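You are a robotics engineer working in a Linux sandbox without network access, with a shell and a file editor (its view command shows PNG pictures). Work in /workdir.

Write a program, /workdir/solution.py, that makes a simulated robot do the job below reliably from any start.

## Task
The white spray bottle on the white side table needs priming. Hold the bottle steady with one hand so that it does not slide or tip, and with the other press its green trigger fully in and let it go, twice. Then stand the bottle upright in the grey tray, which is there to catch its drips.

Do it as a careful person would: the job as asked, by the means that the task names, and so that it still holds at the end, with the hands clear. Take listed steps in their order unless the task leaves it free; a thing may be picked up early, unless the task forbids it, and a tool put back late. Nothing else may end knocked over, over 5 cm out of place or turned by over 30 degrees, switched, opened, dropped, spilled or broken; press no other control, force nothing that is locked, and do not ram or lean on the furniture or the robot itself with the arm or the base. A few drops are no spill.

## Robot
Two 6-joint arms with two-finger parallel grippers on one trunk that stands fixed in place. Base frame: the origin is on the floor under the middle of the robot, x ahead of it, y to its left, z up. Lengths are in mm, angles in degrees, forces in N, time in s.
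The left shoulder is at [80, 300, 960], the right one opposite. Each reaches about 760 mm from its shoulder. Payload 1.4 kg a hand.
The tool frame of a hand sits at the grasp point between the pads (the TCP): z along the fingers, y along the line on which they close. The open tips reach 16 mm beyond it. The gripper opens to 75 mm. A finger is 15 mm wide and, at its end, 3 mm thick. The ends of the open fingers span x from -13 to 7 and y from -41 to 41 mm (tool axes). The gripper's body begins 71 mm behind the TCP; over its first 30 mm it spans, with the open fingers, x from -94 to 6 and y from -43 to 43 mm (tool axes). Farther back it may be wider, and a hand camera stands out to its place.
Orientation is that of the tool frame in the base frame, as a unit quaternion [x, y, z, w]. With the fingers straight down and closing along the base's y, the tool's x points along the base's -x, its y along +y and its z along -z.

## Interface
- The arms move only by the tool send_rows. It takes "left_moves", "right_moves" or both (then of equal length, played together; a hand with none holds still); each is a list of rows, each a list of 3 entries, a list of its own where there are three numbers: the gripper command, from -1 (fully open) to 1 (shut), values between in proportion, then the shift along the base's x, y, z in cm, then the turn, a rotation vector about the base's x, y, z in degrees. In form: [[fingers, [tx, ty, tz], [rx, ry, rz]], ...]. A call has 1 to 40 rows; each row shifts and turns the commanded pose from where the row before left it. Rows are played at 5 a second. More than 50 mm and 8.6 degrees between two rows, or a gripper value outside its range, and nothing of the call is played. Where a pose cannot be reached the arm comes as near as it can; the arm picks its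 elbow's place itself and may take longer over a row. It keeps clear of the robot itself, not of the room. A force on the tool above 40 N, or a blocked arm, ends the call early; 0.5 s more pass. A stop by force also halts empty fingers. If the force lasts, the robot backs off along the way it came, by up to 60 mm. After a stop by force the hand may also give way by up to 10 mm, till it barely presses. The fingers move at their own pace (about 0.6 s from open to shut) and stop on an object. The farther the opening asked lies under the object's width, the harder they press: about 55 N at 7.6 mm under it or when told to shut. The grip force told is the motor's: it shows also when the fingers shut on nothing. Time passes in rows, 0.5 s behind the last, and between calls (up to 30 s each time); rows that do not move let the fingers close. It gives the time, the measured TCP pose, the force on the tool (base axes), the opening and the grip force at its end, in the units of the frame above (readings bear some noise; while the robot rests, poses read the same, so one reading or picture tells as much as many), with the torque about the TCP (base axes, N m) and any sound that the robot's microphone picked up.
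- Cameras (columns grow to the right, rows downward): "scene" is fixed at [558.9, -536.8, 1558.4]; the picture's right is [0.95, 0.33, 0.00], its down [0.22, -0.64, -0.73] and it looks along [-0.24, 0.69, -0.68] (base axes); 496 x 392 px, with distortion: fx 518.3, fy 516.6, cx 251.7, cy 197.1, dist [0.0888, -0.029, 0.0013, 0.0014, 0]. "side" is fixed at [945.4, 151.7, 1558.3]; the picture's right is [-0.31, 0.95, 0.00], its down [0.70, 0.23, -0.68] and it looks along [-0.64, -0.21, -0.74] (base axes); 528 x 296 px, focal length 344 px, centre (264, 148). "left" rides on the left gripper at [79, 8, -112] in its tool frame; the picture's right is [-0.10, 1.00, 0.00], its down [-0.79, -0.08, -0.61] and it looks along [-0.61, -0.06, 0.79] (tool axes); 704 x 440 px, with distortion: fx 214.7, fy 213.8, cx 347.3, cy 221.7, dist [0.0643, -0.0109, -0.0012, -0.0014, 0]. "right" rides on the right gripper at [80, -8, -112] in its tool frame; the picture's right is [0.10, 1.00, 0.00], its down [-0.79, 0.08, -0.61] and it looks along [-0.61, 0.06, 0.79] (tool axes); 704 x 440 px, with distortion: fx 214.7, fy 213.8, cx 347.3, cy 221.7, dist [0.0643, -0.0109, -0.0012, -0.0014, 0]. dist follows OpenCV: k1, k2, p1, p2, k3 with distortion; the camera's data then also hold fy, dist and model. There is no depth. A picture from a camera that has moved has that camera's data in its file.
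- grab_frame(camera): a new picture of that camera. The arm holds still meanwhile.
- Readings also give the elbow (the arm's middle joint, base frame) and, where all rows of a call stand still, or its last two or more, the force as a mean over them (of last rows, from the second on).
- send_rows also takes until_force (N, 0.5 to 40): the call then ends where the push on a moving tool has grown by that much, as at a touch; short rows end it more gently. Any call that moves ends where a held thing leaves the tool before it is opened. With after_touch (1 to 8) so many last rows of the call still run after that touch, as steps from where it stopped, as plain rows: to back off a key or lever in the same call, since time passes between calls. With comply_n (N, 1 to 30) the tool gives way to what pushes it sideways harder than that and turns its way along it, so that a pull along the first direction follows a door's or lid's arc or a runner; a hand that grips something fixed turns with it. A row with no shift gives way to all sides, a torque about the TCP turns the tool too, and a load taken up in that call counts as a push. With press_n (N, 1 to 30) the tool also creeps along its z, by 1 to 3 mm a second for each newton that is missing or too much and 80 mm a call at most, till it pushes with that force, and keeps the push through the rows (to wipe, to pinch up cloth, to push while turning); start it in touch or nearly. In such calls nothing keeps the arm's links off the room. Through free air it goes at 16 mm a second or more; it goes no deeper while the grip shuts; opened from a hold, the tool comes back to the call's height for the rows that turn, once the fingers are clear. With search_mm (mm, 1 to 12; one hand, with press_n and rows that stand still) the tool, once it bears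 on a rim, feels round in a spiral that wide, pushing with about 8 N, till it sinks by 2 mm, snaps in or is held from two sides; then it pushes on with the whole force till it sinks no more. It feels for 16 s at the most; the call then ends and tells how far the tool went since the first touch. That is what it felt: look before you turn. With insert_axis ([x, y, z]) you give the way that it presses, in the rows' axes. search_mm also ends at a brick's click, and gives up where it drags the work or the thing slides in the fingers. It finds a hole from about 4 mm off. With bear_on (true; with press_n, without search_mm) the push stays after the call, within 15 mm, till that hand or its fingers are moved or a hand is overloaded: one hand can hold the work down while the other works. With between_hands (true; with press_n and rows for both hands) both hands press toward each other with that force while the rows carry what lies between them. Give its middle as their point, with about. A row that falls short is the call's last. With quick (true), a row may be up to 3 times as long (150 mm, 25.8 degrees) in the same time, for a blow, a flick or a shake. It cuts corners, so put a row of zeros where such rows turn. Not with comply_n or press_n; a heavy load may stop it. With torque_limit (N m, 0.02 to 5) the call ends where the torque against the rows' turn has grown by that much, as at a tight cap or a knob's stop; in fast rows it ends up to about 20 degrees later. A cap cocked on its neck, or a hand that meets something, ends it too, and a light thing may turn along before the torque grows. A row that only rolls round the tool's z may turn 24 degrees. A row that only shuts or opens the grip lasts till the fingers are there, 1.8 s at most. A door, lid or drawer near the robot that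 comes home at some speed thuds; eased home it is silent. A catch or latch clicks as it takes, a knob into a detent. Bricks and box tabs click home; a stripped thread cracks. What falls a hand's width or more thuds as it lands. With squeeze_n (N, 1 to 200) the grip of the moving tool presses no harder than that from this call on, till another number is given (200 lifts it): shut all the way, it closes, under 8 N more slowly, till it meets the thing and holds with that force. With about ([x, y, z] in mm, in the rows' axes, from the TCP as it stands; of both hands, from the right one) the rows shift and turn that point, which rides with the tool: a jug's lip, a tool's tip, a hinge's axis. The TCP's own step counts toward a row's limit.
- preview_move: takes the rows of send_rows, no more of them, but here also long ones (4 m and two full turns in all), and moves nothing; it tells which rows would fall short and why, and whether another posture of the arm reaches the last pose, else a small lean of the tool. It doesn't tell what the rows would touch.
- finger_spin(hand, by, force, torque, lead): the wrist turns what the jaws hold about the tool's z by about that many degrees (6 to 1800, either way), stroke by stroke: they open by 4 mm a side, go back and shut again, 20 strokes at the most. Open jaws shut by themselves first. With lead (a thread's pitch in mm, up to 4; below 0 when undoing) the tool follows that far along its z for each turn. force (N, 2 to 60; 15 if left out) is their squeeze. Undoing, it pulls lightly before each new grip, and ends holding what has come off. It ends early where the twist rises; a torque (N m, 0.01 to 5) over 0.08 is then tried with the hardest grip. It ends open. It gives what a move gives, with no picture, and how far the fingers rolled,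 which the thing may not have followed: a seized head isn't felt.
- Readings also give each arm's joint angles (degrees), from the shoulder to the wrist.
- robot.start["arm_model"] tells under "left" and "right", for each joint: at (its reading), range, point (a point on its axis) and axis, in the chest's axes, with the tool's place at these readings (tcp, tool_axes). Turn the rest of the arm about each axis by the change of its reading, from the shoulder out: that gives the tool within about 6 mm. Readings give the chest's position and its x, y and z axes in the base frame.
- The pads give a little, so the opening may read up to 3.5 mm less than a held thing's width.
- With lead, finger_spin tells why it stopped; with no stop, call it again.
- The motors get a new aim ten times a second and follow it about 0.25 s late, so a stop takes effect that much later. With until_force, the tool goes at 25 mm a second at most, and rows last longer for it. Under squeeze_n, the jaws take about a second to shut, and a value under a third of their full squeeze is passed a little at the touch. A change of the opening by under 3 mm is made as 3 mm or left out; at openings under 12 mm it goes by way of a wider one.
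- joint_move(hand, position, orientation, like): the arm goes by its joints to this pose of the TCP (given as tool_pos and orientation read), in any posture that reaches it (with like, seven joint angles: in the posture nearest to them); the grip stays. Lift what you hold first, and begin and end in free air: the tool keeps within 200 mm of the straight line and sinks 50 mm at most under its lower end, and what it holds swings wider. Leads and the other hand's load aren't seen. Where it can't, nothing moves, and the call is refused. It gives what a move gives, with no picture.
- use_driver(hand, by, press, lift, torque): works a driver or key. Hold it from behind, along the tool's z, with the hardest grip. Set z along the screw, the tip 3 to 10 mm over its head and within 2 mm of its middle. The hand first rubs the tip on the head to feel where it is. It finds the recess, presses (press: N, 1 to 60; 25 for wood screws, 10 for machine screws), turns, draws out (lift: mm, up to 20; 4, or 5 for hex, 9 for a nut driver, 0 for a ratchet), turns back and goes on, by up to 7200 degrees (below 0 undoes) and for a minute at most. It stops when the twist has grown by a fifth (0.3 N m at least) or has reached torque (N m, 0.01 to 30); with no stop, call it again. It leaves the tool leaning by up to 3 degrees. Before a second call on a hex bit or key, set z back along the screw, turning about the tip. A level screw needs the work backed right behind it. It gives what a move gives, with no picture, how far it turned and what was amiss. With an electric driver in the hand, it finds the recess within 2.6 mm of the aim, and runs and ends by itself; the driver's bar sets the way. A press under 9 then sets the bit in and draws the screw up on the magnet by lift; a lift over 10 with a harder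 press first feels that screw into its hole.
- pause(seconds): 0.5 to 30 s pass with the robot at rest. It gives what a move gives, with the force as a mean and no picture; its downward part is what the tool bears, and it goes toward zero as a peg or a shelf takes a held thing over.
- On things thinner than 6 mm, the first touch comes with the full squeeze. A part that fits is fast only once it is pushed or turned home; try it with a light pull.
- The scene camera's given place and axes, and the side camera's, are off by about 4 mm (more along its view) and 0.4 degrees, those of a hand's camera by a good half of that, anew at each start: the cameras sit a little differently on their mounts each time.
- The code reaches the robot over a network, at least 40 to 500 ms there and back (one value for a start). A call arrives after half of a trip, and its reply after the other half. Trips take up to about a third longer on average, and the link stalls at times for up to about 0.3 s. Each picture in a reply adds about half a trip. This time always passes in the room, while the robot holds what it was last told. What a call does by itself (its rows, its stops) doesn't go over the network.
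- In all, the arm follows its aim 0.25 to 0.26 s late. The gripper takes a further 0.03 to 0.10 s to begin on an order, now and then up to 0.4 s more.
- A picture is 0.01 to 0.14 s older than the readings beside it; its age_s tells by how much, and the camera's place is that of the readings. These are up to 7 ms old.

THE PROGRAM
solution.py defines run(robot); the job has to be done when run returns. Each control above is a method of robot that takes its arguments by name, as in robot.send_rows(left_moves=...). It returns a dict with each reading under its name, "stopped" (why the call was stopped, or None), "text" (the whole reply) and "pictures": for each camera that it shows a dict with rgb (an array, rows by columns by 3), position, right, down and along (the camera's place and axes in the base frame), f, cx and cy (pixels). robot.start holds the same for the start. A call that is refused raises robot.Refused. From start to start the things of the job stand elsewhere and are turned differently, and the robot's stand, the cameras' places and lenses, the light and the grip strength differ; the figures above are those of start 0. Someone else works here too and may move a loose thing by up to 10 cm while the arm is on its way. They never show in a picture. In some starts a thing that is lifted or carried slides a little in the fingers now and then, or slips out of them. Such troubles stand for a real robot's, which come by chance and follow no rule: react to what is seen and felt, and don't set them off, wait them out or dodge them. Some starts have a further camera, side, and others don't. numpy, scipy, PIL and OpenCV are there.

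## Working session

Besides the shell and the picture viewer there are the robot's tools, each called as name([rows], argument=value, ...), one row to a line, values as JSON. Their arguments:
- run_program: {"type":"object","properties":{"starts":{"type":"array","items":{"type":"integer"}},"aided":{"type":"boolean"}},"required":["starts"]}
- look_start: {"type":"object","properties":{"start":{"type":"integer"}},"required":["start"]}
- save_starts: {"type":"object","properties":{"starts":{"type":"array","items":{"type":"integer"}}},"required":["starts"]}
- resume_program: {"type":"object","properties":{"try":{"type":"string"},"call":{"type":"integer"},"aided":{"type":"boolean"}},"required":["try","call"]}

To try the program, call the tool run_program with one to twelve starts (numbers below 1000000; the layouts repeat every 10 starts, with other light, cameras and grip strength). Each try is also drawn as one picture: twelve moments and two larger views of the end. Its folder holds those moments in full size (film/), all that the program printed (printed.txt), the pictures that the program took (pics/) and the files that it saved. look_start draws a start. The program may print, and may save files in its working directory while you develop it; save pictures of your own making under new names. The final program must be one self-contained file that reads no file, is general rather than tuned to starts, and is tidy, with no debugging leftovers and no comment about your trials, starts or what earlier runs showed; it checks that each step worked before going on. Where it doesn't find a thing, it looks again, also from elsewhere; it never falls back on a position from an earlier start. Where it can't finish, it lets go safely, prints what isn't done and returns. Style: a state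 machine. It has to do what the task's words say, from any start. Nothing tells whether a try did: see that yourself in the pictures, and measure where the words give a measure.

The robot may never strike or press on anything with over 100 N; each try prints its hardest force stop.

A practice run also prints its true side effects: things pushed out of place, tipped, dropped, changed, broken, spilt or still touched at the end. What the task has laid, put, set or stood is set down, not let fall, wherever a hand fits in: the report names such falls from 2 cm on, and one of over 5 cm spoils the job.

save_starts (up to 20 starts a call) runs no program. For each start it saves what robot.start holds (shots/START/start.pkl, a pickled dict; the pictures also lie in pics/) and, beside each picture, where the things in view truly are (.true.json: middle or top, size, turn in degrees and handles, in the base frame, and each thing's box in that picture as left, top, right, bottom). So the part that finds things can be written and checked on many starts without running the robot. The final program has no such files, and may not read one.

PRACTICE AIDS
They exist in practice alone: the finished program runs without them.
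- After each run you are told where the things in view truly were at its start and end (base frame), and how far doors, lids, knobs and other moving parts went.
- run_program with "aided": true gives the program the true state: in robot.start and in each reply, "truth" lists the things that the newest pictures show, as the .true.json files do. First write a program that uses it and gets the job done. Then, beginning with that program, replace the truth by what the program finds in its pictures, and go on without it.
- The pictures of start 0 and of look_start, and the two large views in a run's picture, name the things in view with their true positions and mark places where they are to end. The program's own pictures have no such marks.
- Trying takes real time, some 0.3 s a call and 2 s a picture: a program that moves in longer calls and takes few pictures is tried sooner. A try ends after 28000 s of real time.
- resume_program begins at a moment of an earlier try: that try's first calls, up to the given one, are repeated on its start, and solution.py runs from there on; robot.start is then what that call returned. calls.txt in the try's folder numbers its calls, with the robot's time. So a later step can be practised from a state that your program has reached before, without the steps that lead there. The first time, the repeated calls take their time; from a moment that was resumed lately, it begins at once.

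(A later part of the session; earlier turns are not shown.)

```bash
cd /workdir && cat src/d_vision.py src/e_find.py
```

```text
# ---------------------------------------------------------------- vision

FIXED_CAMERA_DOUBT = np.array([5.0, 5.0, 5.0, 0.4, 0.4, 0.4])
HAND_DOUBT = np.array([10.0, 10.0, 12.0, 3.0, 3.0, 3.0])
FITTED_DOUBT = np.array([2.0, 2.0, 2.0, 0.2, 0.2, 0.2])
STANDING = np.array([60.0, 60.0, 1.0, 0.1, 0.1, 25.0])  # freedom of a thing that stands
NEARLY_KNOWN = np.array([2.0, 2.0, 0.5, 0.1, 0.1, 1.0])
LOOSE = np.array([30.0, 30.0, 30.0, 8.0, 8.0, 12.0])    # freedom of a thing that is carried
PINNED = np.full(6, 0.01)


def sample(image, uv):
    """Interpolated image values at pixel places of any shape; 0 outside the picture."""
    uv = np.asarray(uv, np.float32)
    rows = uv.reshape(-1, uv.shape[-2], 2)
    values = np.concatenate([cv2.remap(image, rows[i:i + 30000], None, cv2.INTER_LINEAR)
                             for i in range(0, len(rows), 30000)])
    return values.reshape(uv.shape[:-1] + image.shape[2:])


def greenness(rgb):
    return (rgb[..., 1] - np.maximum(rgb[..., 0], rgb[..., 2])) / (rgb.sum(-1) + 30)


def paint(mask, uv, value):
    cv2.fillConvexPoly(mask, np.round(cv2.convexHull(uv.astype(np.float32)) * 16).astype(np.int32),
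                       value, shift=4)


def grown(mask, pixels):
    return cv2.dilate(mask, np.ones((2 * pixels + 1, 2 * pixels + 1), np.uint8))


class Thing:
    """A shape, where it is believed to be, and how freely a fit may move it."""

    def __init__(self, shape, T, doubt=STANDING):
        self.shape, self.T, self.doubt = shape, T, doubt


class View:
    """A picture. Its camera truly is at error @ read; a fit estimates that error."""

    def __init__(self, name, picture, readings):
        self.name, self.readings = name, readings
        self.image = cv2.GaussianBlur(picture["rgb"].astype(np.float32), (0, 0), 0.6)
        self.size = np.array(self.image.shape[1::-1])
        self.green = np.clip((greenness(self.image) - 0.015) / 0.1, 0, 1)
        self.light = self.image.mean(-1)
        self.focal = np.array([picture["f"], picture.get("fy", picture["f"])])
        self.centre = np.array([picture["cx"], picture["cy"]])
        self.dist = np.array(picture.get("dist", np.zeros(5)), float)
        axes = np.array([picture["right"], picture["down"], picture["along"]], float).T
        self.read = pose(Rotation.from_matrix(axes).as_matrix(), picture["position"])
        self.error = np.eye(4)
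        self.hidden = np.zeros(self.light.shape, np.uint8)
        self.pivot, self.doubt = self.read[:3, 3], FIXED_CAMERA_DOUBT
        if name in HANDS:
            self.tool = read_tool(readings, name)
            self.pivot, self.doubt = self.tool[:3, 3], HAND_DOUBT
            self.settle_on_fingers()

    @property
    def T(self):
        return self.error @ self.read

    def pixels(self, points):
        """Pixel places of points in the camera's frame."""
        z = np.maximum(points[..., 2], 5.0)
        x, y = points[..., 0] / z, points[..., 1] / z
        k1, k2, p1, p2, k3 = self.dist
        r2 = np.minimum(x * x + y * y, 4.5)
        gain = 1 + r2 * (k1 + r2 * (k2 + r2 * k3))
        return np.stack([x * gain + 2 * p1 * x * y + p2 * (r2 + 2 * x * x),
                         y * gain + 2 * p2 * x * y + p1 * (r2 + 2 * y * y)], -1) * self.focal + self.centre

    def project(self, points):
        return self.pixels(apply(inv(self.T), points))

    def settle_on_fingers(self):
        """Correct the hand camera's mount by where its own fingers show."""
        pieces = finger_pieces(self.readings[self.name + "_grip_width"])
        fingers = Thing(Shape([(p, DARK) for p in pieces], seen_above=-32), self.tool, PINNED)
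        doubt, self.doubt = self.doubt, np.array([1.5, 1.5, 1.5, 0.2, 0.2, 0.2])
        fit([self], [fingers], (5, 4, 3, 2))
        self.read, self.error, self.doubt = self.T, np.eye(4), doubt

    def hide_robot(self, point, tools):
        """Mark the pixels where an arm, its tool at the given pose, may cover point."""
        far = norm(point - self.T[:3, 3]) + 30
        for hand in HANDS:
            links = link_frames(hand, read_joints(self.readings, hand))[:3]
            pieces = finger_pieces(self.readings[hand + "_grip_width"])
            if hand == self.name:
                pieces = [apply(self.error @ self.tool, p) for p in pieces + PALM_PIECES[:2]]
            else:
                pieces = [apply(tools[hand], p) for p in pieces + PALM_PIECES]
                pieces += [apply(T, p) for T, group in zip(links, LINK_PIECES) for p in group]
            mask = np.zeros_like(self.hidden)
            for corners in pieces:
                seen = apply(inv(self.T), corners)
                if seen[:, 2].min() > 15 and (hand == self.name or norm(seen.mean(0)) < far):
                    paint(mask, self.pixels(seen), 1)
            self.hidden |= grown(mask, 2 if hand == self.name else 4)

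    def behind(self, *things):
        """A copy of this view in which these things hide what lies behind them."""
        view = copy.copy(self)
        for thing in things:
            mask = np.zeros_like(self.hidden)
            for corners, _ in thing.shape.pieces:
                paint(mask, self.project(apply(thing.T, corners)), 1)
            view.hidden = view.hidden | grown(mask, 4)
        return view

    def shows(self, uv):
        """Which of these pixel places lie in the picture, uncovered."""
        inside = ((uv > 4) & (uv < self.size - 5)).all(-1)
        u, v = np.moveaxis(np.clip(np.round(uv), 0, self.size - 1).astype(int), -1, 0)
        return inside & (self.hidden[v, u] == 0)


class Outline:
    """The visible edges of a thing in a view: base-frame points, pixel normals and kinds."""

    def __init__(self, view, thing, spacing=3.0):
        to_camera = inv(view.T) @ thing.T
        colours = np.zeros_like(view.hidden)
        edges = []
        for corners, colour in sorted(thing.shape.pieces,
                                      key=lambda p: -norm(apply(to_camera, p[0].mean(0)))):
            seen = apply(to_camera, corners)
            if seen[:, 2].min() > 10:
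                uv = view.pixels(seen)
                paint(colours, uv, colour)
                hull = corners[cv2.convexHull(uv.astype(np.float32), returnPoints=False)[:, 0]]
                edges.append(np.c_[hull, np.roll(hull, -1, 0), np.full(len(hull), colour)])
        eye = inv(to_camera)[:3, 3]
        for a, b, normal, away in thing.shape.prints:
            if normal @ (eye - a) > 0.3 * norm(eye - a):
                edges.append([np.r_[a, b, 0] if np.cross(b - a, away) @ normal > 0 else np.r_[b, a, 0]])
        edges = np.concatenate(edges + [np.zeros((1, 7))])
        steps = view.pixels(apply(to_camera, edges[:, 3:6])) - view.pixels(apply(to_camera, edges[:, :3]))
        lengths = np.clip(norm(steps, axis=1), 1e-6, 600)
        ends = np.cumsum(lengths)
        along = np.arange(spacing / 2, ends[-1], spacing)
        k = np.searchsorted(ends, along)
        t = ((ends[k] - along) / lengths[k])[:, None]
        local, kind = edges[k, :3] * t + edges[k, 3:6] * (1 - t), edges[k, 6]
        uv = view.pixels(apply(to_camera, local))
        normals = steps[k, ::-1] * [1, -1] / norm(steps[k], axis=1)[:, None]
        inner, outer = (colours[tuple(np.clip(np.round(uv + d * normals), 0, view.size - 1).astype(int).T[::-1])]
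                        for d in (-1.5, 2.0))
        keep = np.where(kind == 0, (inner == WHITE) & (outer == WHITE), (inner == kind) & (outer != kind))
        keep &= view.shows(uv) & (local[:, 2] > thing.shape.seen_above)
        self.view, self.local, self.uv = view, local[keep], uv[keep]
        self.points = apply(thing.T, self.local)
        self.normals = np.where((outer == GREEN)[:, None], -normals, normals)[keep]
        self.kind = np.where((kind == 0) | (outer == GREEN), GREEN, kind)[keep]

    def __len__(self):
        return len(self.kind)

    def evidence(self, uv, gap=2.0):
        """How much the picture looks like these edges, were they at uv: about 1 each if so."""
        view, inside, outside = self.view, uv - gap * self.normals, uv + gap * self.normals
        green_in, green_out = sample(view.green, inside), sample(view.green, outside)
        light_in, light_out = sample(view.light, inside), sample(view.light, outside)
        contrast = (light_out - light_in) / (np.maximum(light_in, light_out) + 10)
        white = np.clip(abs(contrast) / 0.2, 0, 1) * np.clip((light_in - 45) / 40, 0, 1) * (1 - green_out)
        dark = np.clip(contrast / 0.25, -1, 1)
        return np.select([self.kind == GREEN, self.kind == WHITE], [green_in - green_out, white], dark) \
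            * view.shows(uv)

    def score(self, motions, gap=2.0, white=0.3):
        """Summed evidence for each rigid motion of the thing."""
        if not len(self):
            return np.zeros(len(motions))
        M = inv(self.view.T) @ motions
        weights = np.where(self.kind == WHITE, white, 1.0)
        return np.concatenate([
            self.evidence(self.view.pixels(self.points @ part[:, :3, :3].transpose(0, 2, 1)
                                           + part[:, None, :3, 3]), gap) @ weights
            for part in np.array_split(M, len(M) * len(self) // 200000 + 1)])

    def only(self, which):
        part = copy.copy(self)
        for field in ("local", "uv", "points", "normals", "kind"):
            setattr(part, field, getattr(self, field)[which])
        return part

    def find(self, reach):
        """Per point: how far along its normal the matching edge lies (px), and a weight."""
        steps = np.arange(-reach - 1, reach + 1.1, 0.5)
        uv = self.uv + steps[:, None, None] * self.normals
        colours = sample(self.view.image, uv)
        slope = norm(colours[2:] - colours[:-2], axis=-1)
        peak = (slope[1:-1] >= slope[:-2]) & (slope[1:-1] >= slope[2:])
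        match = np.clip(self.evidence(uv[2:-2]) * 1.5, 0, 1) * np.clip(slope[1:-1] / 12, 0, 1) * peak
        best = np.argmax(match * slope[1:-1] ** 0.4 * np.exp(-0.5 * (steps[2:-2, None] / reach) ** 2), 0)
        each = np.arange(len(self))
        before, at, after = slope[best, each], slope[best + 1, each], slope[best + 2, each]
        fine = 0.25 * np.clip((after - before) / np.maximum(2 * at - before - after, 1e-3), -1, 1)
        return steps[best + 2] + fine, match[best, each] * np.where(self.kind == WHITE, 0.5, 1.0)


def departure(T, prior, pivot):
    """The twist about pivot that carries prior to T."""
    D = T @ inv(prior)
    return np.r_[apply(D, pivot) - pivot, rotvec(D[:3, :3])]


def fit(views, things, reaches, priors=None):
    """Move things and cameras, each within its doubt, till the outlines lie on the pictures' edges.

    A thing may hide those listed after it."""
    priors = priors or [thing.T for thing in things] + [view.error for view in views]
    stiffness = np.concatenate([item.doubt for item in things + views]) ** -2.0
    for reach in reaches:
        states = [thing.T for thing in things] + [view.error for view in views]
        pivots = [thing.T[:3, 3] for thing in things] + [view.pivot for view in views]
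        A = np.diag(stiffness)
        b = -stiffness * np.concatenate([departure(*x) for x in zip(states, priors, pivots)])
        for (i, thing), (j, view) in itertools.product(enumerate(things), enumerate(views, len(things))):
            outline = Outline(view.behind(*things[:i]), thing)
            if len(outline) < 4:
                continue
            offset, weight = outline.find(reach)
            weight = 0.5 * weight / (1 + (offset / (0.3 * reach)) ** 2)
            slopes = np.stack([((view.project(outline.points + 0.1 * axis) - outline.uv)
                                * outline.normals).sum(1) / 0.1 for axis in np.eye(3)], 1)
            J = np.zeros((len(outline), len(b)))
            for k, sign in ((i, 1), (j, -1)):
                J[:, 6 * k:6 * k + 6] = sign * np.c_[slopes, np.radians(np.cross(outline.points - pivots[k], slopes))]
            A += J.T @ (J * weight[:, None])
            b += J.T @ (weight * offset)
        moves = [twist(x, pivot) for x, pivot in zip(np.linalg.solve(A, b).reshape(-1, 6), pivots)]
        for thing, move in zip(things, moves):
            thing.T = move @ thing.T
        for view, move in zip(views, moves[len(things):]):
            view.error = move @ view.error


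# ---------------------------------------------------------------- finding things

COLLAR = np.array([0.0, 0.0, 225.0])
TABLE_X, TABLE_Y = np.arange(230.0, 900, 8), np.arange(-520.0, 520, 8)


def steps_to(limit, step):
    return step * np.arange(-round(limit / step), round(limit / step) + 1)


def align(view, thing, spread, thorough=True):
    """Move a camera by about spread mm at most, so that the thing's outline suits its picture.

    Returns the evidence for the thing."""
    anchor = apply(thing.T, COLLAR * (thing.shape is not tray_shape()))
    distance = norm(anchor - view.T[:3, 3])
    gap = max(1.5, 3 * view.focal[0] / distance)
    outline = Outline(view, thing, spacing=1.5 * gap)
    first = outline.only(outline.kind != WHITE)
    if len(first) < 6:
        return 0.0
    if thorough and np.sum(first.local[:, 2] > 190) > 20:
        first = outline.only(outline.local[:, 2] > 190)
    every = len(first) // 70 + 1
    along = (anchor - view.T[:3, 3]) / distance
    across = np.cross(along, UP) / norm(np.cross(along, UP))
    sideways = steps_to(spread, 1.3 * gap * distance / view.focal[0])
    shifts = box(sideways, sideways, steps_to(0.7 * spread * thorough, 0.08 * distance))
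    motions = np.tile(np.eye(4), (len(shifts), 1, 1))
    motions[:, :3, 3] = shifts @ [across, np.cross(along, across), along]
    scores = every * first.only(slice(0, None, every)).score(motions, gap)
    scores *= np.exp(-0.15 * (norm(shifts, axis=1) / spread) ** 2)
    if thorough:
        turns = np.array([twist(np.r_[0, 0, 0, turn], anchor) for turn in
                          box(steps_to(9, 1.5), steps_to(6, 2), [0]) @ [np.cross(UP, across), across, UP]])
        motions = (motions[np.argsort(scores)[-8:], None] @ turns).reshape(-1, 4, 4)
        every = len(outline) // 200 + 1
        scores = every * outline.only(slice(0, None, every)).score(motions, gap)
    view.error = inv(motions[np.argmax(scores)]) @ view.error
    return scores.max()


def table_grid(height):
    return box(TABLE_X, TABLE_Y, [TABLE_TOP + height]).reshape(len(TABLE_X), len(TABLE_Y), 3)


def colour_votes(view, mask, heights):
    """For each place on the table: how near the mask is to where these heights above it show."""
    nearest = cv2.distanceTransform((~mask).astype(np.uint8), cv2.DIST_L2, 3)
    votes = 1.0
    for points in map(table_grid, heights):
        uv, distance = view.project(points), norm(points - view.T[:3, 3], axis=-1)
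        miss = sample(nearest, uv) * distance / view.focal[0] / (8 + np.radians(view.doubt[3]) * distance)
        votes = votes * np.where(view.shows(uv), 0.05 + 1 / (1 + miss ** 2), 0.25)
    return votes


def bottle_votes(view):
    return colour_votes(view, view.green > 0.5, (COLLAR[2] - 5, 60))


def stamp_votes(view):
    red, green, blue = np.moveaxis(view.image, -1, 0)
    return colour_votes(view, (red - blue > 0.13 * (red + blue) + 6) & (red > green), (15, 60))


def tray_votes(view):
    """For each place on the table: how much darker it is than the white top on most sides of it."""
    uv = view.project(table_grid(TRAY_HEIGHT / 2))
    seen = view.shows(uv).astype(np.float32)
    light = sample(view.light, uv) * seen
    light = np.clip(light / (np.percentile(light, 90) + 1), 0, 1)
    share = cv2.blur(seen, (11, 11))
    middle = cv2.blur(light, (11, 11)) / np.maximum(share, 0.1)
    padded = np.pad(np.where(seen, light, 0.7), 13)
    ring = np.round(oval(0, 12.5, 12.5, count=16)[:, :2]).astype(int)
    around = np.sort([np.roll(padded, step, (0, 1))[13:-13, 13:-13] for step in ring], 0)[3]
    return np.clip(around - middle, 0, 0.3) * share ** 2


def best_places(votes, count):
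    """The peaks of a vote over the table, the highest first."""
    votes = cv2.GaussianBlur(votes, (0, 0), 1)
    places = []
    for _ in range(count):
        i, j = np.unravel_index(np.argmax(votes), votes.shape)
        places.append(np.array([TABLE_X[i], TABLE_Y[j], TABLE_TOP]))
        votes[np.hypot(TABLE_X[:, None] - TABLE_X[i], TABLE_Y - TABLE_Y[j]) < 70] = 0
    return places


def agreement(view, thing):
    """How many points of the outline the picture confirms, and how many there are."""
    outline = Outline(view, thing)
    if len(outline) < 4:
        return np.zeros(2)
    offset, weight = outline.find(2.5)
    worth = np.where(outline.kind == WHITE, 0.25, 1.0)
    return np.array([worth @ ((abs(offset) < 1.3) & (weight > 0.2)), worth.sum()])


def merit(counts, shape):
    return counts[0] - 0.75 * shape.share * counts[1]


def convincing(counts, shape):
    return counts[0] >= max(10, shape.share * counts[1])


def names(views):
    return [view.name for view in views]


def updated(views, fitted, doubt=None):
    """Copies of the views, with the camera errors of those that have been fitted."""
    views = [copy.copy(view) for view in views]
    for view, source in itertools.product(views, fitted):
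        if view.name == source.name:
            view.error, view.doubt = source.error, view.doubt if doubt is None else doubt
    return views


def lock_on(view, thing, spreads):
    """A copy of the view, its camera moved to where the picture suits the thing best."""
    trials = []
    for spread in spreads:
        trial, pinned = copy.copy(view), Thing(thing.shape, thing.T, PINNED)
        if spread:
            align(trial, pinned, spread)
        trial.doubt = np.maximum(view.doubt, [spread] * 3 + [spread / 12] * 3)
        fit([trial], [pinned], (6, 4, 3, 2.5), [thing.T, view.error])
        trial.doubt = view.doubt
        trials.append((agreement(trial, thing), trial))
    return max(trials, key=lambda trial: merit(trial[0], thing.shape))


def locate(views, thing, spreads):
    """Correct a thing's pose by the views that show it near there. Returns those views."""
    locks = [(view, *lock_on(view, thing, spreads)) for view in views]
    locks = [(view, locked) for view, counts, locked in locks if convincing(counts, thing.shape)]
    kept = [locked for _, locked in locks]
    if kept:
        fit(kept, [thing], (5, 4, 3, 2.5, 2.5), [thing.T] + [view.error for view, _ in locks])
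    return kept


def search(views, shape, places, yaws):
    """Seek a standing thing near these places. Returns it and the views that show it, or None."""
    best, found = 0.0, None
    for place in places:
        scores = np.array([sum(align(copy.copy(view), Thing(shape, pose(rz(yaw), place)), 48, False)
                               for view in views) for yaw in yaws])
        peaks = np.flatnonzero((scores >= np.roll(scores, 1)) & (scores >= np.roll(scores, -1)))
        for k in sorted(peaks, key=lambda k: -scores[k])[:3]:
            thing = Thing(shape, pose(rz(yaws[k]), place))
            if not locate(views, thing, [48]):
                continue
            kept = locate(views, thing, [0, 32])
            unconfirmed = [view for view in views if view.name not in names(kept)]
            counts = sum(agreement(view, thing) for view in kept + unconfirmed)
            if kept and counts[0] > 35 and merit(counts, shape) > best:
                best, found = merit(counts, shape), (thing, kept)
        if found and len(found[1]) > len(views) / 2 and best > 50:
            break
    return found


def find_bottle(views):
    places = best_places(sum(map(bottle_votes, views)), 4)
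    return search(views, bottle_shape(), places, np.arange(0, 360, 20))


def find_tray(views, expected, bottle):
    """Seek the tray where it is expected, then all over the table and under the bottle."""
    if expected:
        tray = Thing(tray_shape(), expected.T)
        kept = locate(views, tray, [0, 32])
        if len(kept) >= 2 and convincing(sum(agreement(view, tray) for view in kept), tray.shape):
            return tray, kept
    places = best_places(sum(map(tray_votes, views)), 4) + [np.r_[bottle.T[:2, 3], TABLE_TOP]]
    return search(views, tray_shape(), places, np.arange(0, 180, 12))


def find_stamp(views):
    votes = sum(map(stamp_votes, views))
    return best_places(votes, 1)[0] if votes.max() > 0.45 * len(views) else None


def trigger_angle(view, bottle):
    """How far the picture shows the trigger pressed, or None where it doesn't show it well."""
    angles = np.arange(0, TRIGGER_TRAVEL + 1, 2.0)
    scores = []
    for angle in angles:
        outline = Outline(view, Thing(bottle_shape(angle), bottle.T), spacing=1.5)
        trigger = outline.only((outline.local[:, 0] > 20) & (abs(outline.local[:, 2] - 215) < 20))
        scores.append(trigger.evidence(trigger.uv[None], 1.5).sum() / max(len(trigger), 25) if len(trigger) else 0)
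    return angles[np.argmax(scores)] if max(scores) > 0.3 else None
```

```bash
cd /workdir && cat src/f_rig.py src/g_plan.py
```

```text
# ---------------------------------------------------------------- moving

JOINT_STIFFNESS = np.array([80.0, 80.0, 80.0, 10.0, 10.0, 10.0])  # N m / rad
JOINT_DOUBT = np.array([1.0, 1.0, 1.0, 3.0, 3.0, 3.0])
SIGHTING_DOUBT = np.array([6.0, 6.0, 6.0, 0.7, 0.7, 0.7])
BOTTLE_WEIGHT = 7.3
BOTTLE_MASS_CENTRE = np.array([0.0, 0.0, 85.0])


class Setback(Exception):
    """A step didn't work."""


def between(A, B, mm, degrees=None):
    """Poses on the straight way from A to B, both included, at most so far apart."""
    shift, turn = B[:3, 3] - A[:3, 3], rotvec(B[:3, :3] @ A[:3, :3].T)
    count = int(max(norm(shift) / mm, norm(turn) / (degrees or min(7.0, mm / 3)))) + 1
    return [pose(rot(turn * t) @ A[:3, :3], A[:3, 3] + shift * t) for t in np.linspace(0, 1, count + 1)]


def refined(poses, mm, degrees=None):
    return poses[:1] + [T for A, B in zip(poses, poses[1:]) for T in between(A, B, mm, degrees)[1:]]


def within(A, B, mm, degrees):
    return norm(A[:3, 3] - B[:3, 3]) < mm and norm(rotvec(A[:3, :3] @ B[:3, :3].T)) < degrees


def backed(T, by):
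    return T @ pose(p=(0, 0, -by))


def laden(hand, T, centre):
    """The pose to command so that the soft arm rests at T with the bottle's weight at centre (tool frame)."""
    q = joints_for(hand, T)
    if q is None:
        raise Setback(f"the {hand} arm doesn't reach that far")
    heights = np.array([apply(link_frames(hand, q + 0.1 * nudge)[3], centre)[2]
                        for nudge in np.r_[np.zeros((1, 6)), np.eye(6)]])
    levers = (heights[1:] - heights[0]) / np.radians(0.1) / 1000
    return link_frames(hand, q + np.degrees(BOTTLE_WEIGHT * levers / JOINT_STIFFNESS))[3]


class Misreading:
    """How a tool's true pose departs from its reading: errors of the joints, and a rest in the tool's frame."""

    def __init__(self, hand):
        self.hand, self.errors, self.rest = hand, np.zeros(6), np.eye(4)

    def bent(self, T, errors):
        q = joints_for(self.hand, T)
        return T if q is None else link_frames(self.hand, q + errors)[3]

    def true(self, read):
        return self.bent(read, self.errors) @ self.rest

    def read(self, true):
        return self.bent(true @ inv(self.rest), -self.errors)

    def learn(self, read, true):
        slopes = np.array([departure(self.bent(read, nudge), read, read[:3, 3]) / SIGHTING_DOUBT for nudge in np.eye(6)])
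        miss = departure(true, read, read[:3, 3]) / SIGHTING_DOUBT
        self.errors = np.linalg.solve(slopes @ slopes.T + np.diag(JOINT_DOUBT ** -2), slopes @ miss)
        self.rest = inv(self.bent(read, self.errors)) @ true


class Rig:
    """The robot, with what is known of where its hands and cameras truly are."""

    def __init__(self, robot):
        self.robot, self.readings = robot, robot.start
        self.fixed_cameras = {name: np.array(picture["position"])
                              for name, picture in robot.start["pictures"].items() if name not in HANDS}
        self.camera_error = {}
        self.misreading = {hand: Misreading(hand) for hand in HANDS}
        self.opening = dict.fromkeys(HANDS, FULL_OPENING)
        self.command = {}  # of a hand that bears the bottle

    def read(self, hand):
        return read_tool(self.readings, hand)

    def tool(self, hand):
        return self.misreading[hand].true(self.read(hand))

    def width(self, hand):
        return self.readings[hand + "_grip_width"]

    def holds(self, hand):
        return self.width(hand) > 15 and self.readings[hand + "_finger_force"] > 15

    def skin(self, hand):
        q = joints_for(hand, self.tool(hand))
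        return arm_skin(hand, read_joints(self.readings, hand) if q is None else q, self.width(hand))

    def take(self, hand, readings):
        self.readings = readings
        if readings["stopped"]:
            raise Setback(f"the {hand} arm stopped ({readings['stopped']})")

    def send(self, hand, poses, rest=0):
        """Move an unladen hand by the steps between these poses."""
        poses = refined(poses, 45, 8)
        fingers = 1 - 2 * self.opening[hand] / FULL_OPENING
        rows = [[fingers, ((B[:3, 3] - A[:3, 3]) / 10).tolist(), rotvec(B[:3, :3] @ A[:3, :3].T).tolist()]
                for A, B in zip(poses, poses[1:])] + [[fingers, [0, 0, 0], [0, 0, 0]]] * rest
        for i in range(0, len(rows), 40):
            self.take(hand, self.robot.send_rows(**{hand + "_moves": rows[i:i + 40]}))

    def follow(self, hand, path):
        """Lead an unladen hand from where it is along true poses."""
        self.send(hand, [self.read(hand)] + [self.misreading[hand].read(T) for T in path[1:]])

    def line(self, hand, T, mm):
        self.follow(hand, between(self.tool(hand), T, mm))

    def settle(self, hand, T, mm):
        """Go straight to T, and make up for what the soft arm falls short by."""
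        for _ in range(4):
            if not within(self.tool(hand), T, 2.0, 2.0):
                self.line(hand, T, mm)

    def pause(self):
        self.readings = self.robot.pause(seconds=1.5)

    def grip(self, hand, opening):
        self.opening[hand] = opening
        self.send(hand, [self.read(hand)], rest=5)

    # Under the bottle's weight the arm hangs so far below its command that rows count it as
    # blocked. So a laden hand goes by short joint moves, each checked against the expected sag.

    def hop(self, hand, command, expected):
        q = joints_for(hand, command)
        if q is None:
            raise Setback(f"the {hand} arm doesn't reach that far")
        command = self.command[hand] = link_frames(hand, np.clip(q, JOINT_LOW, JOINT_HIGH))[3]
        self.take(hand, self.robot.joint_move(hand=hand, position=command[:3, 3].tolist(),
                                              orientation=Rotation.from_matrix(command[:3, :3]).as_quat().tolist(),
                                              like=self.readings[hand + "_joint angles"]))
        if not self.holds(hand):
            raise Setback(f"the bottle has slipped from the {hand} hand")
        if not within(self.read(hand), expected, 45, 12):
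            raise Setback(f"the {hand} arm doesn't follow")

    def bear(self, hand, centre):
        """Take up the bottle's weight, which acts at centre; with None, hand it over to what it stands on."""
        T = self.read(hand)
        for command in between(self.command.get(hand, T), T if centre is None else laden(hand, T, centre), 18)[1:]:
            self.hop(hand, command, T)
        if centre is None:
            del self.command[hand]

    def convey(self, hand, path, centre):
        """Lead a laden hand from where it is along true poses."""
        trim = inv(laden(hand, self.read(hand), centre)) @ self.command[hand]
        for T in map(self.misreading[hand].read, path[1:]):
            self.hop(hand, laden(hand, T, centre) @ trim, T)

    def look(self, cameras, point):
        views = []
        for name in cameras:
            view = View(name, self.robot.grab_frame(camera=name)["pictures"][name], self.readings)
            if name in HANDS:
                view.error = self.tool(name) @ inv(view.tool)
            elif name in self.camera_error:
                view.error, view.doubt = self.camera_error[name], FITTED_DOUBT
            view.hide_robot(point, {hand: self.tool(hand) for hand in HANDS})
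            views.append(view)
        return views

    def learn(self, views):
        """Take from fitted views how far the hands and cameras are off their readings."""
        for view in views:
            if view.name in HANDS:
                self.misreading[view.name].learn(view.tool, view.error @ view.tool)
            else:
                self.camera_error[view.name] = view.error
# ---------------------------------------------------------------- planning

LOOKOUTS = [{"left": pose(aim(-40, 42), (340, 230, 1160)), "right": pose(aim(35, 36), (330, -290, 1150))},
            {"left": pose(aim(-15, 48), (330, 150, 1150)), "right": pose(aim(15, 48), (330, -150, 1150))},
            {"left": pose(aim(-28, 28), (340, 360, 1160)), "right": pose(aim(28, 28), (340, -360, 1160))}]
OVER_TABLE, OVER_RIM = 18.0, 41.0  # heights at which the bottle is carried
WORK_HALF_WIDTH = 430.0  # farther to the side, the arms stay high
STAMP_SKIN = skin([rod(50, 0, 85, 12)], 12.0)


class Grasp:
    """A tool pose in the bottle's frame, with the fingers' opening and the width that they close on."""

    def __init__(self, azimuth, pitch, target, short, opening, width=30, best_ease=9.0):
        self.T = pose(aim(azimuth, pitch), np.array(target, float) - short * rz(azimuth)[:, 0])
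        self.opening, self.width, self.best_ease = opening, width, best_ease

    def ease(self):
        """By how much the open hand may be off on its way in without touching the bottle."""
        points = np.concatenate([apply(backed(self.T, by), hand_skin(self.opening)) for by in (0, 2, 12, 24)])
        return min(bottle_shape().tree.query(points, distance_upper_bound=10)[0].min() - 0.5, self.best_ease)


SIDES = (1, -1)
# On the body from behind, or on the head from either end.
HOLDS = ([Grasp(0, pitch, (0, 0, 117 - 2 * pitch), 22, 75, 56) for pitch in (15, 20, 25, 30)]
         + [Grasp(azimuth, pitch, (10, 0, 260), 0, 66, 23, 5.0) for azimuth in (0, 180) for pitch in (20, 30, 45)])
# From the side, one finger before the trigger and the other behind the collar.
TRIGGER_PINCHES = [Grasp(side * azimuth, pitch, (14.5, 0, 196), short + 0.4 * pitch, 75) for side in SIDES
                   for azimuth, short in ((80, 4), (90, 0), (100, -2), (110, -1)) for pitch in (0, 7, 14, 20)]
# On the collar, in line with the head: should the bottle slip, the hand springs up past the head.
IN_LINE_GRASPS = ([Grasp(0, pitch, (0, 0, 202), 2, 66) for pitch in (-8, 0, 10, 20, 30)]
                  + [Grasp(180, pitch, (0, 0, 204), 4 + 0.4 * pitch, 66, best_ease=7.0) for pitch in (0, 8)])
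# On the neck from the side, for where no hand gets in line.
SIDE_GRASPS = [Grasp(side * azimuth, pitch, (0, 0, 190), 6, opening, best_ease=6.5) for side in SIDES
               for azimuth, opening in ((70, 52), (80, 52), (90, 50), (100, 46)) for pitch in (0, 10, 20)]


def standoff(hand, T):
    """A pose from which to look before going in to T, and the joints' room on that way."""
    low = T[2, 3] < TABLE_TOP + 150
    options = [shifted(backed(T, back), (up + 25 * low) * UP) for back, up in ((135, 20), (110, 50), (85, 85))]
    rooms = [joint_room(hand, option) for option in options]
    k = np.argmax(np.minimum(rooms, 10))
    return options[k], min(rooms[k] + 4, joint_room(hand, T, backed(T, 75)))


def worth(grasp, room):
    """How good a way of taking the bottle is; above 0 where it can be done."""
    if room <= 6 or grasp.ease < 2.5:
        return 0.0
    return min(grasp.ease, 7, (room - 6) / 2.5) + 0.1 * grasp.ease + min(room, 30) / 30


class Obstacles:
    """The table top and the surfaces of what an arm has to keep clear of."""

    def __init__(self, *skins):
        self.tree = cKDTree(np.concatenate(skins))

    def clearance(self, points):
        heights = points[:, 2] - TABLE_TOP - 110 * (abs(points[:, 1]) > WORK_HALF_WIDTH)
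        return min(self.tree.query(points, distance_upper_bound=60)[0].min(), heights.min(), 60)

    def of_arm(self, hand, T, opening):
        q = joints_for(hand, T)
        return -1.0 if q is None else self.clearance(arm_skin(hand, q, opening))

    def admit(self, hand, T, opening):
        """Whether a hand has room to go in to T and out again."""
        return all(self.of_arm(hand, stage, opening) > 10 for stage in (T, backed(T, 40), backed(T, 75))) \
            and self.of_arm(hand, standoff(hand, T)[0], opening) > 25


def joint_line(hand, q0, q1, mm):
    """Joint angles on the straight way between two postures, the hand about so far apart."""
    count = int(np.abs(q1 - q0) @ np.radians([450, 450, 400, 250, 200, 120]) / mm) + 1
    return list(np.linspace(q0, q1, count + 1))


def route(hand, start, goal, opening, obstacles):
    """Tool poses on a free way between two poses, or None."""
    def clearance(q):
        return obstacles.clearance(arm_skin(hand, q, opening))

    def free(qa, qb):
        line = joint_line(hand, qa, qb, 45)
        return all(clearance(line[k]) >= margin for k in rng.permutation(len(line)))

    q0, q1, rng = joints_for(hand, start), joints_for(hand, goal), np.random.default_rng(0)
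    if q0 is None or q1 is None:
        return None
    margin = min(40, clearance(q0) - 3, clearance(q1) - 3)
    detours = rng.normal(0, [12, 20, 20, 20, 20, 15], (150, 6))
    for detour in [np.zeros(6)] + sorted(detours, key=norm):
        via = np.clip((q0 + q1) / 2 + detour, JOINT_LOW + 5, JOINT_HIGH - 5)
        if clearance(via) >= margin and free(q0, via) and free(via, q1):
            return [link_frames(hand, q)[3]
                    for q in joint_line(hand, q0, via, 40) + joint_line(hand, via, q1, 40)[1:]]
    return None


@functools.cache
def gap_between(hold, pinch):
    return cKDTree(apply(hold.T, hand_skin(hold.width))).query(
        apply(pinch.T, hand_skin(75)), distance_upper_bound=30)[0].min()


def priming_ways(B, failures):
    """(worth, holder, hold, pinch) for a bottle standing at B, the best first."""
    def rated(hand, grasps):
        worths = [worth(grasp, standoff(hand, B @ grasp.T)[1]) for grasp in grasps]
        return [(value * 0.7 ** failures.get((hand, grasp), 0), grasp) for value, grasp in zip(worths, grasps) if value > 0]

    ways = [(min(a, b, gap_between(hold, pinch) - 8) + 0.3 * (a + b), holder, hold, pinch) for holder in HANDS
            for (a, hold), (b, pinch) in itertools.product(rated(holder, HOLDS),
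                                                           rated(other(holder), TRIGGER_PINCHES))
            if gap_between(hold, pinch) > 10]
    return sorted(ways, key=lambda way: -way[0])


def carrying_cost(hand, grasp, B):
    """How hard it is for this hand to lift the bottle from B or to set it down there."""
    T = B @ grasp.T
    lifted = shifted(T, OVER_RIM * UP)
    if not worth(grasp, joint_room(hand, T, lifted)):
        return np.inf
    command = laden(hand, lifted, apply(inv(grasp.T), BOTTLE_MASS_CENTRE))
    value = worth(grasp, min(standoff(hand, T)[1], joint_room(hand, command) + 2))
    return 1 / value + (0.2 if grasp in IN_LINE_GRASPS else 1.2) if value else np.inf


def tray_poses(tray):
    """Ways to stand the bottle in the tray, and what each costs for being askew."""
    turns = list(itertools.product((0, 180), (0, 7, -7, 14, -14, 18, -18, 22, -22)))
    return ([tray @ pose(rz(half + askew), TRAY_FLOOR * UP) for half, askew in turns],
            np.array([(askew / 40) ** 2 for _, askew in turns]))


def first_moves(B, stops, goals, goal_costs, failures):
    """(carrier, grasp, where to set down) for getting from B to a goal, the best first.

    The way may lead over one or two of the stops, where the bottle is taken anew."""
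    def costs(poses):
        return np.reshape([carrying_cost(*carrier, T) for T in poses for carrier in carriers], (-1, len(carriers)))

    carriers = list(itertools.product(HANDS, IN_LINE_GRASPS + SIDE_GRASPS))
    at_stops, at_goals = costs(stops), costs(goals) + goal_costs[:, None]
    onward = (at_stops + at_goals.min(0)).min(1)
    onward = np.minimum(onward, (at_stops + (at_stops + onward[:, None]).min(0, initial=np.inf)).min(1))
    effort = np.array([norm(departure(stop, B, B[:3, 3]) / np.repeat([3000, 1200], 3)) for stop in stops])
    here = costs([B]) + [0.08 * failures[carrier] for carrier in carriers]
    totals = here + np.r_[at_goals, at_stops + (onward + effort)[:, None]]
    best = zip(*np.unravel_index(np.argsort(totals, axis=None)[:300], totals.shape))
    return [(*carriers[k], (goals + stops)[i]) for i, k in best if totals[i, k] < np.inf]


def upright(B, height):
    """The bottle's pose, set upright about its collar and brought to this height above the table."""
    return pose(rz(yaw_of(B)), (*apply(B, COLLAR)[:2], TABLE_TOP + height))


def base_margin(B, tray):
    """How far the bottle's base lies within the tray's walls; below 0 by as much as it sticks out."""
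    return (TRAY_INSIDE - abs(apply(inv(tray) @ B, BOTTLE_BASE)[:, :2])).min()


def in_tray(B, tray):
    return base_margin(B, tray) > -5


def borne(B, tray):
    """The bottle's pose as it is carried over B's place: low, but above the rim near the tray."""
    beyond = np.maximum(abs(apply(inv(tray) @ upright(B, 0), BOTTLE_BASE)[:, :2]) - TRAY_OUTSIDE, 0)
    return upright(B, OVER_RIM if norm(beyond, axis=1).min() < 30 else OVER_TABLE)


def carry_path(hand, in_hand, start, goal, tray):
    """Poses of the upright bottle from above start to above goal, or None where the arm can't follow."""
    ends = [joints_for(hand, borne(B, tray) @ inv(in_hand)) for B in (start, goal)]
    if any(q is None for q in ends):
        return None
    fine = [borne(link_frames(hand, q)[3] @ in_hand, tray) for q in joint_line(hand, *ends, 6)]
    path = fine[:1]
    for B in fine:
        if B is fine[-1] or not within(B, path[-1], 17, 5):
            path.append(B)
    tools, centre = [B @ inv(in_hand) for B in path], apply(in_hand, BOTTLE_MASS_CENTRE)
    if joint_room(hand, *tools) < 0 or joint_room(hand, *[laden(hand, T, centre) for T in tools]) < -2:
        return None
    return path


def vantages(hand, point, in_the_way, other_eye):
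    """Poses from which a hand's camera sees what stands at point well, the best first."""
    target, options = point + 100 * UP, []
    other_sight = (target - other_eye) / norm(target - other_eye)
    for azimuth, pitch, distance in itertools.product(range(-90, 91, 15), (38, 50, 62), (330, 400, 480)):
        sight = aim(azimuth, pitch - 11)[:, 2]
        eye = target - distance * sight
        T = pose(aim(azimuth, pitch), eye) @ pose(p=(-80, 0, 112))
        if joint_room(hand, T) > 8:
            rays = np.concatenate([np.linspace(eye, point + height * UP, 12) for height in (20, 120)])
            unblocked = min(in_the_way.query(rays)[0].min(), 70)
            options.append((unblocked - distance / 8 - abs(pitch - 48) / 2 - 80 * max(sight @ other_sight - 0.6, 0), T))
    return [T for _, T in sorted(options, key=lambda option: -option[0])]
```

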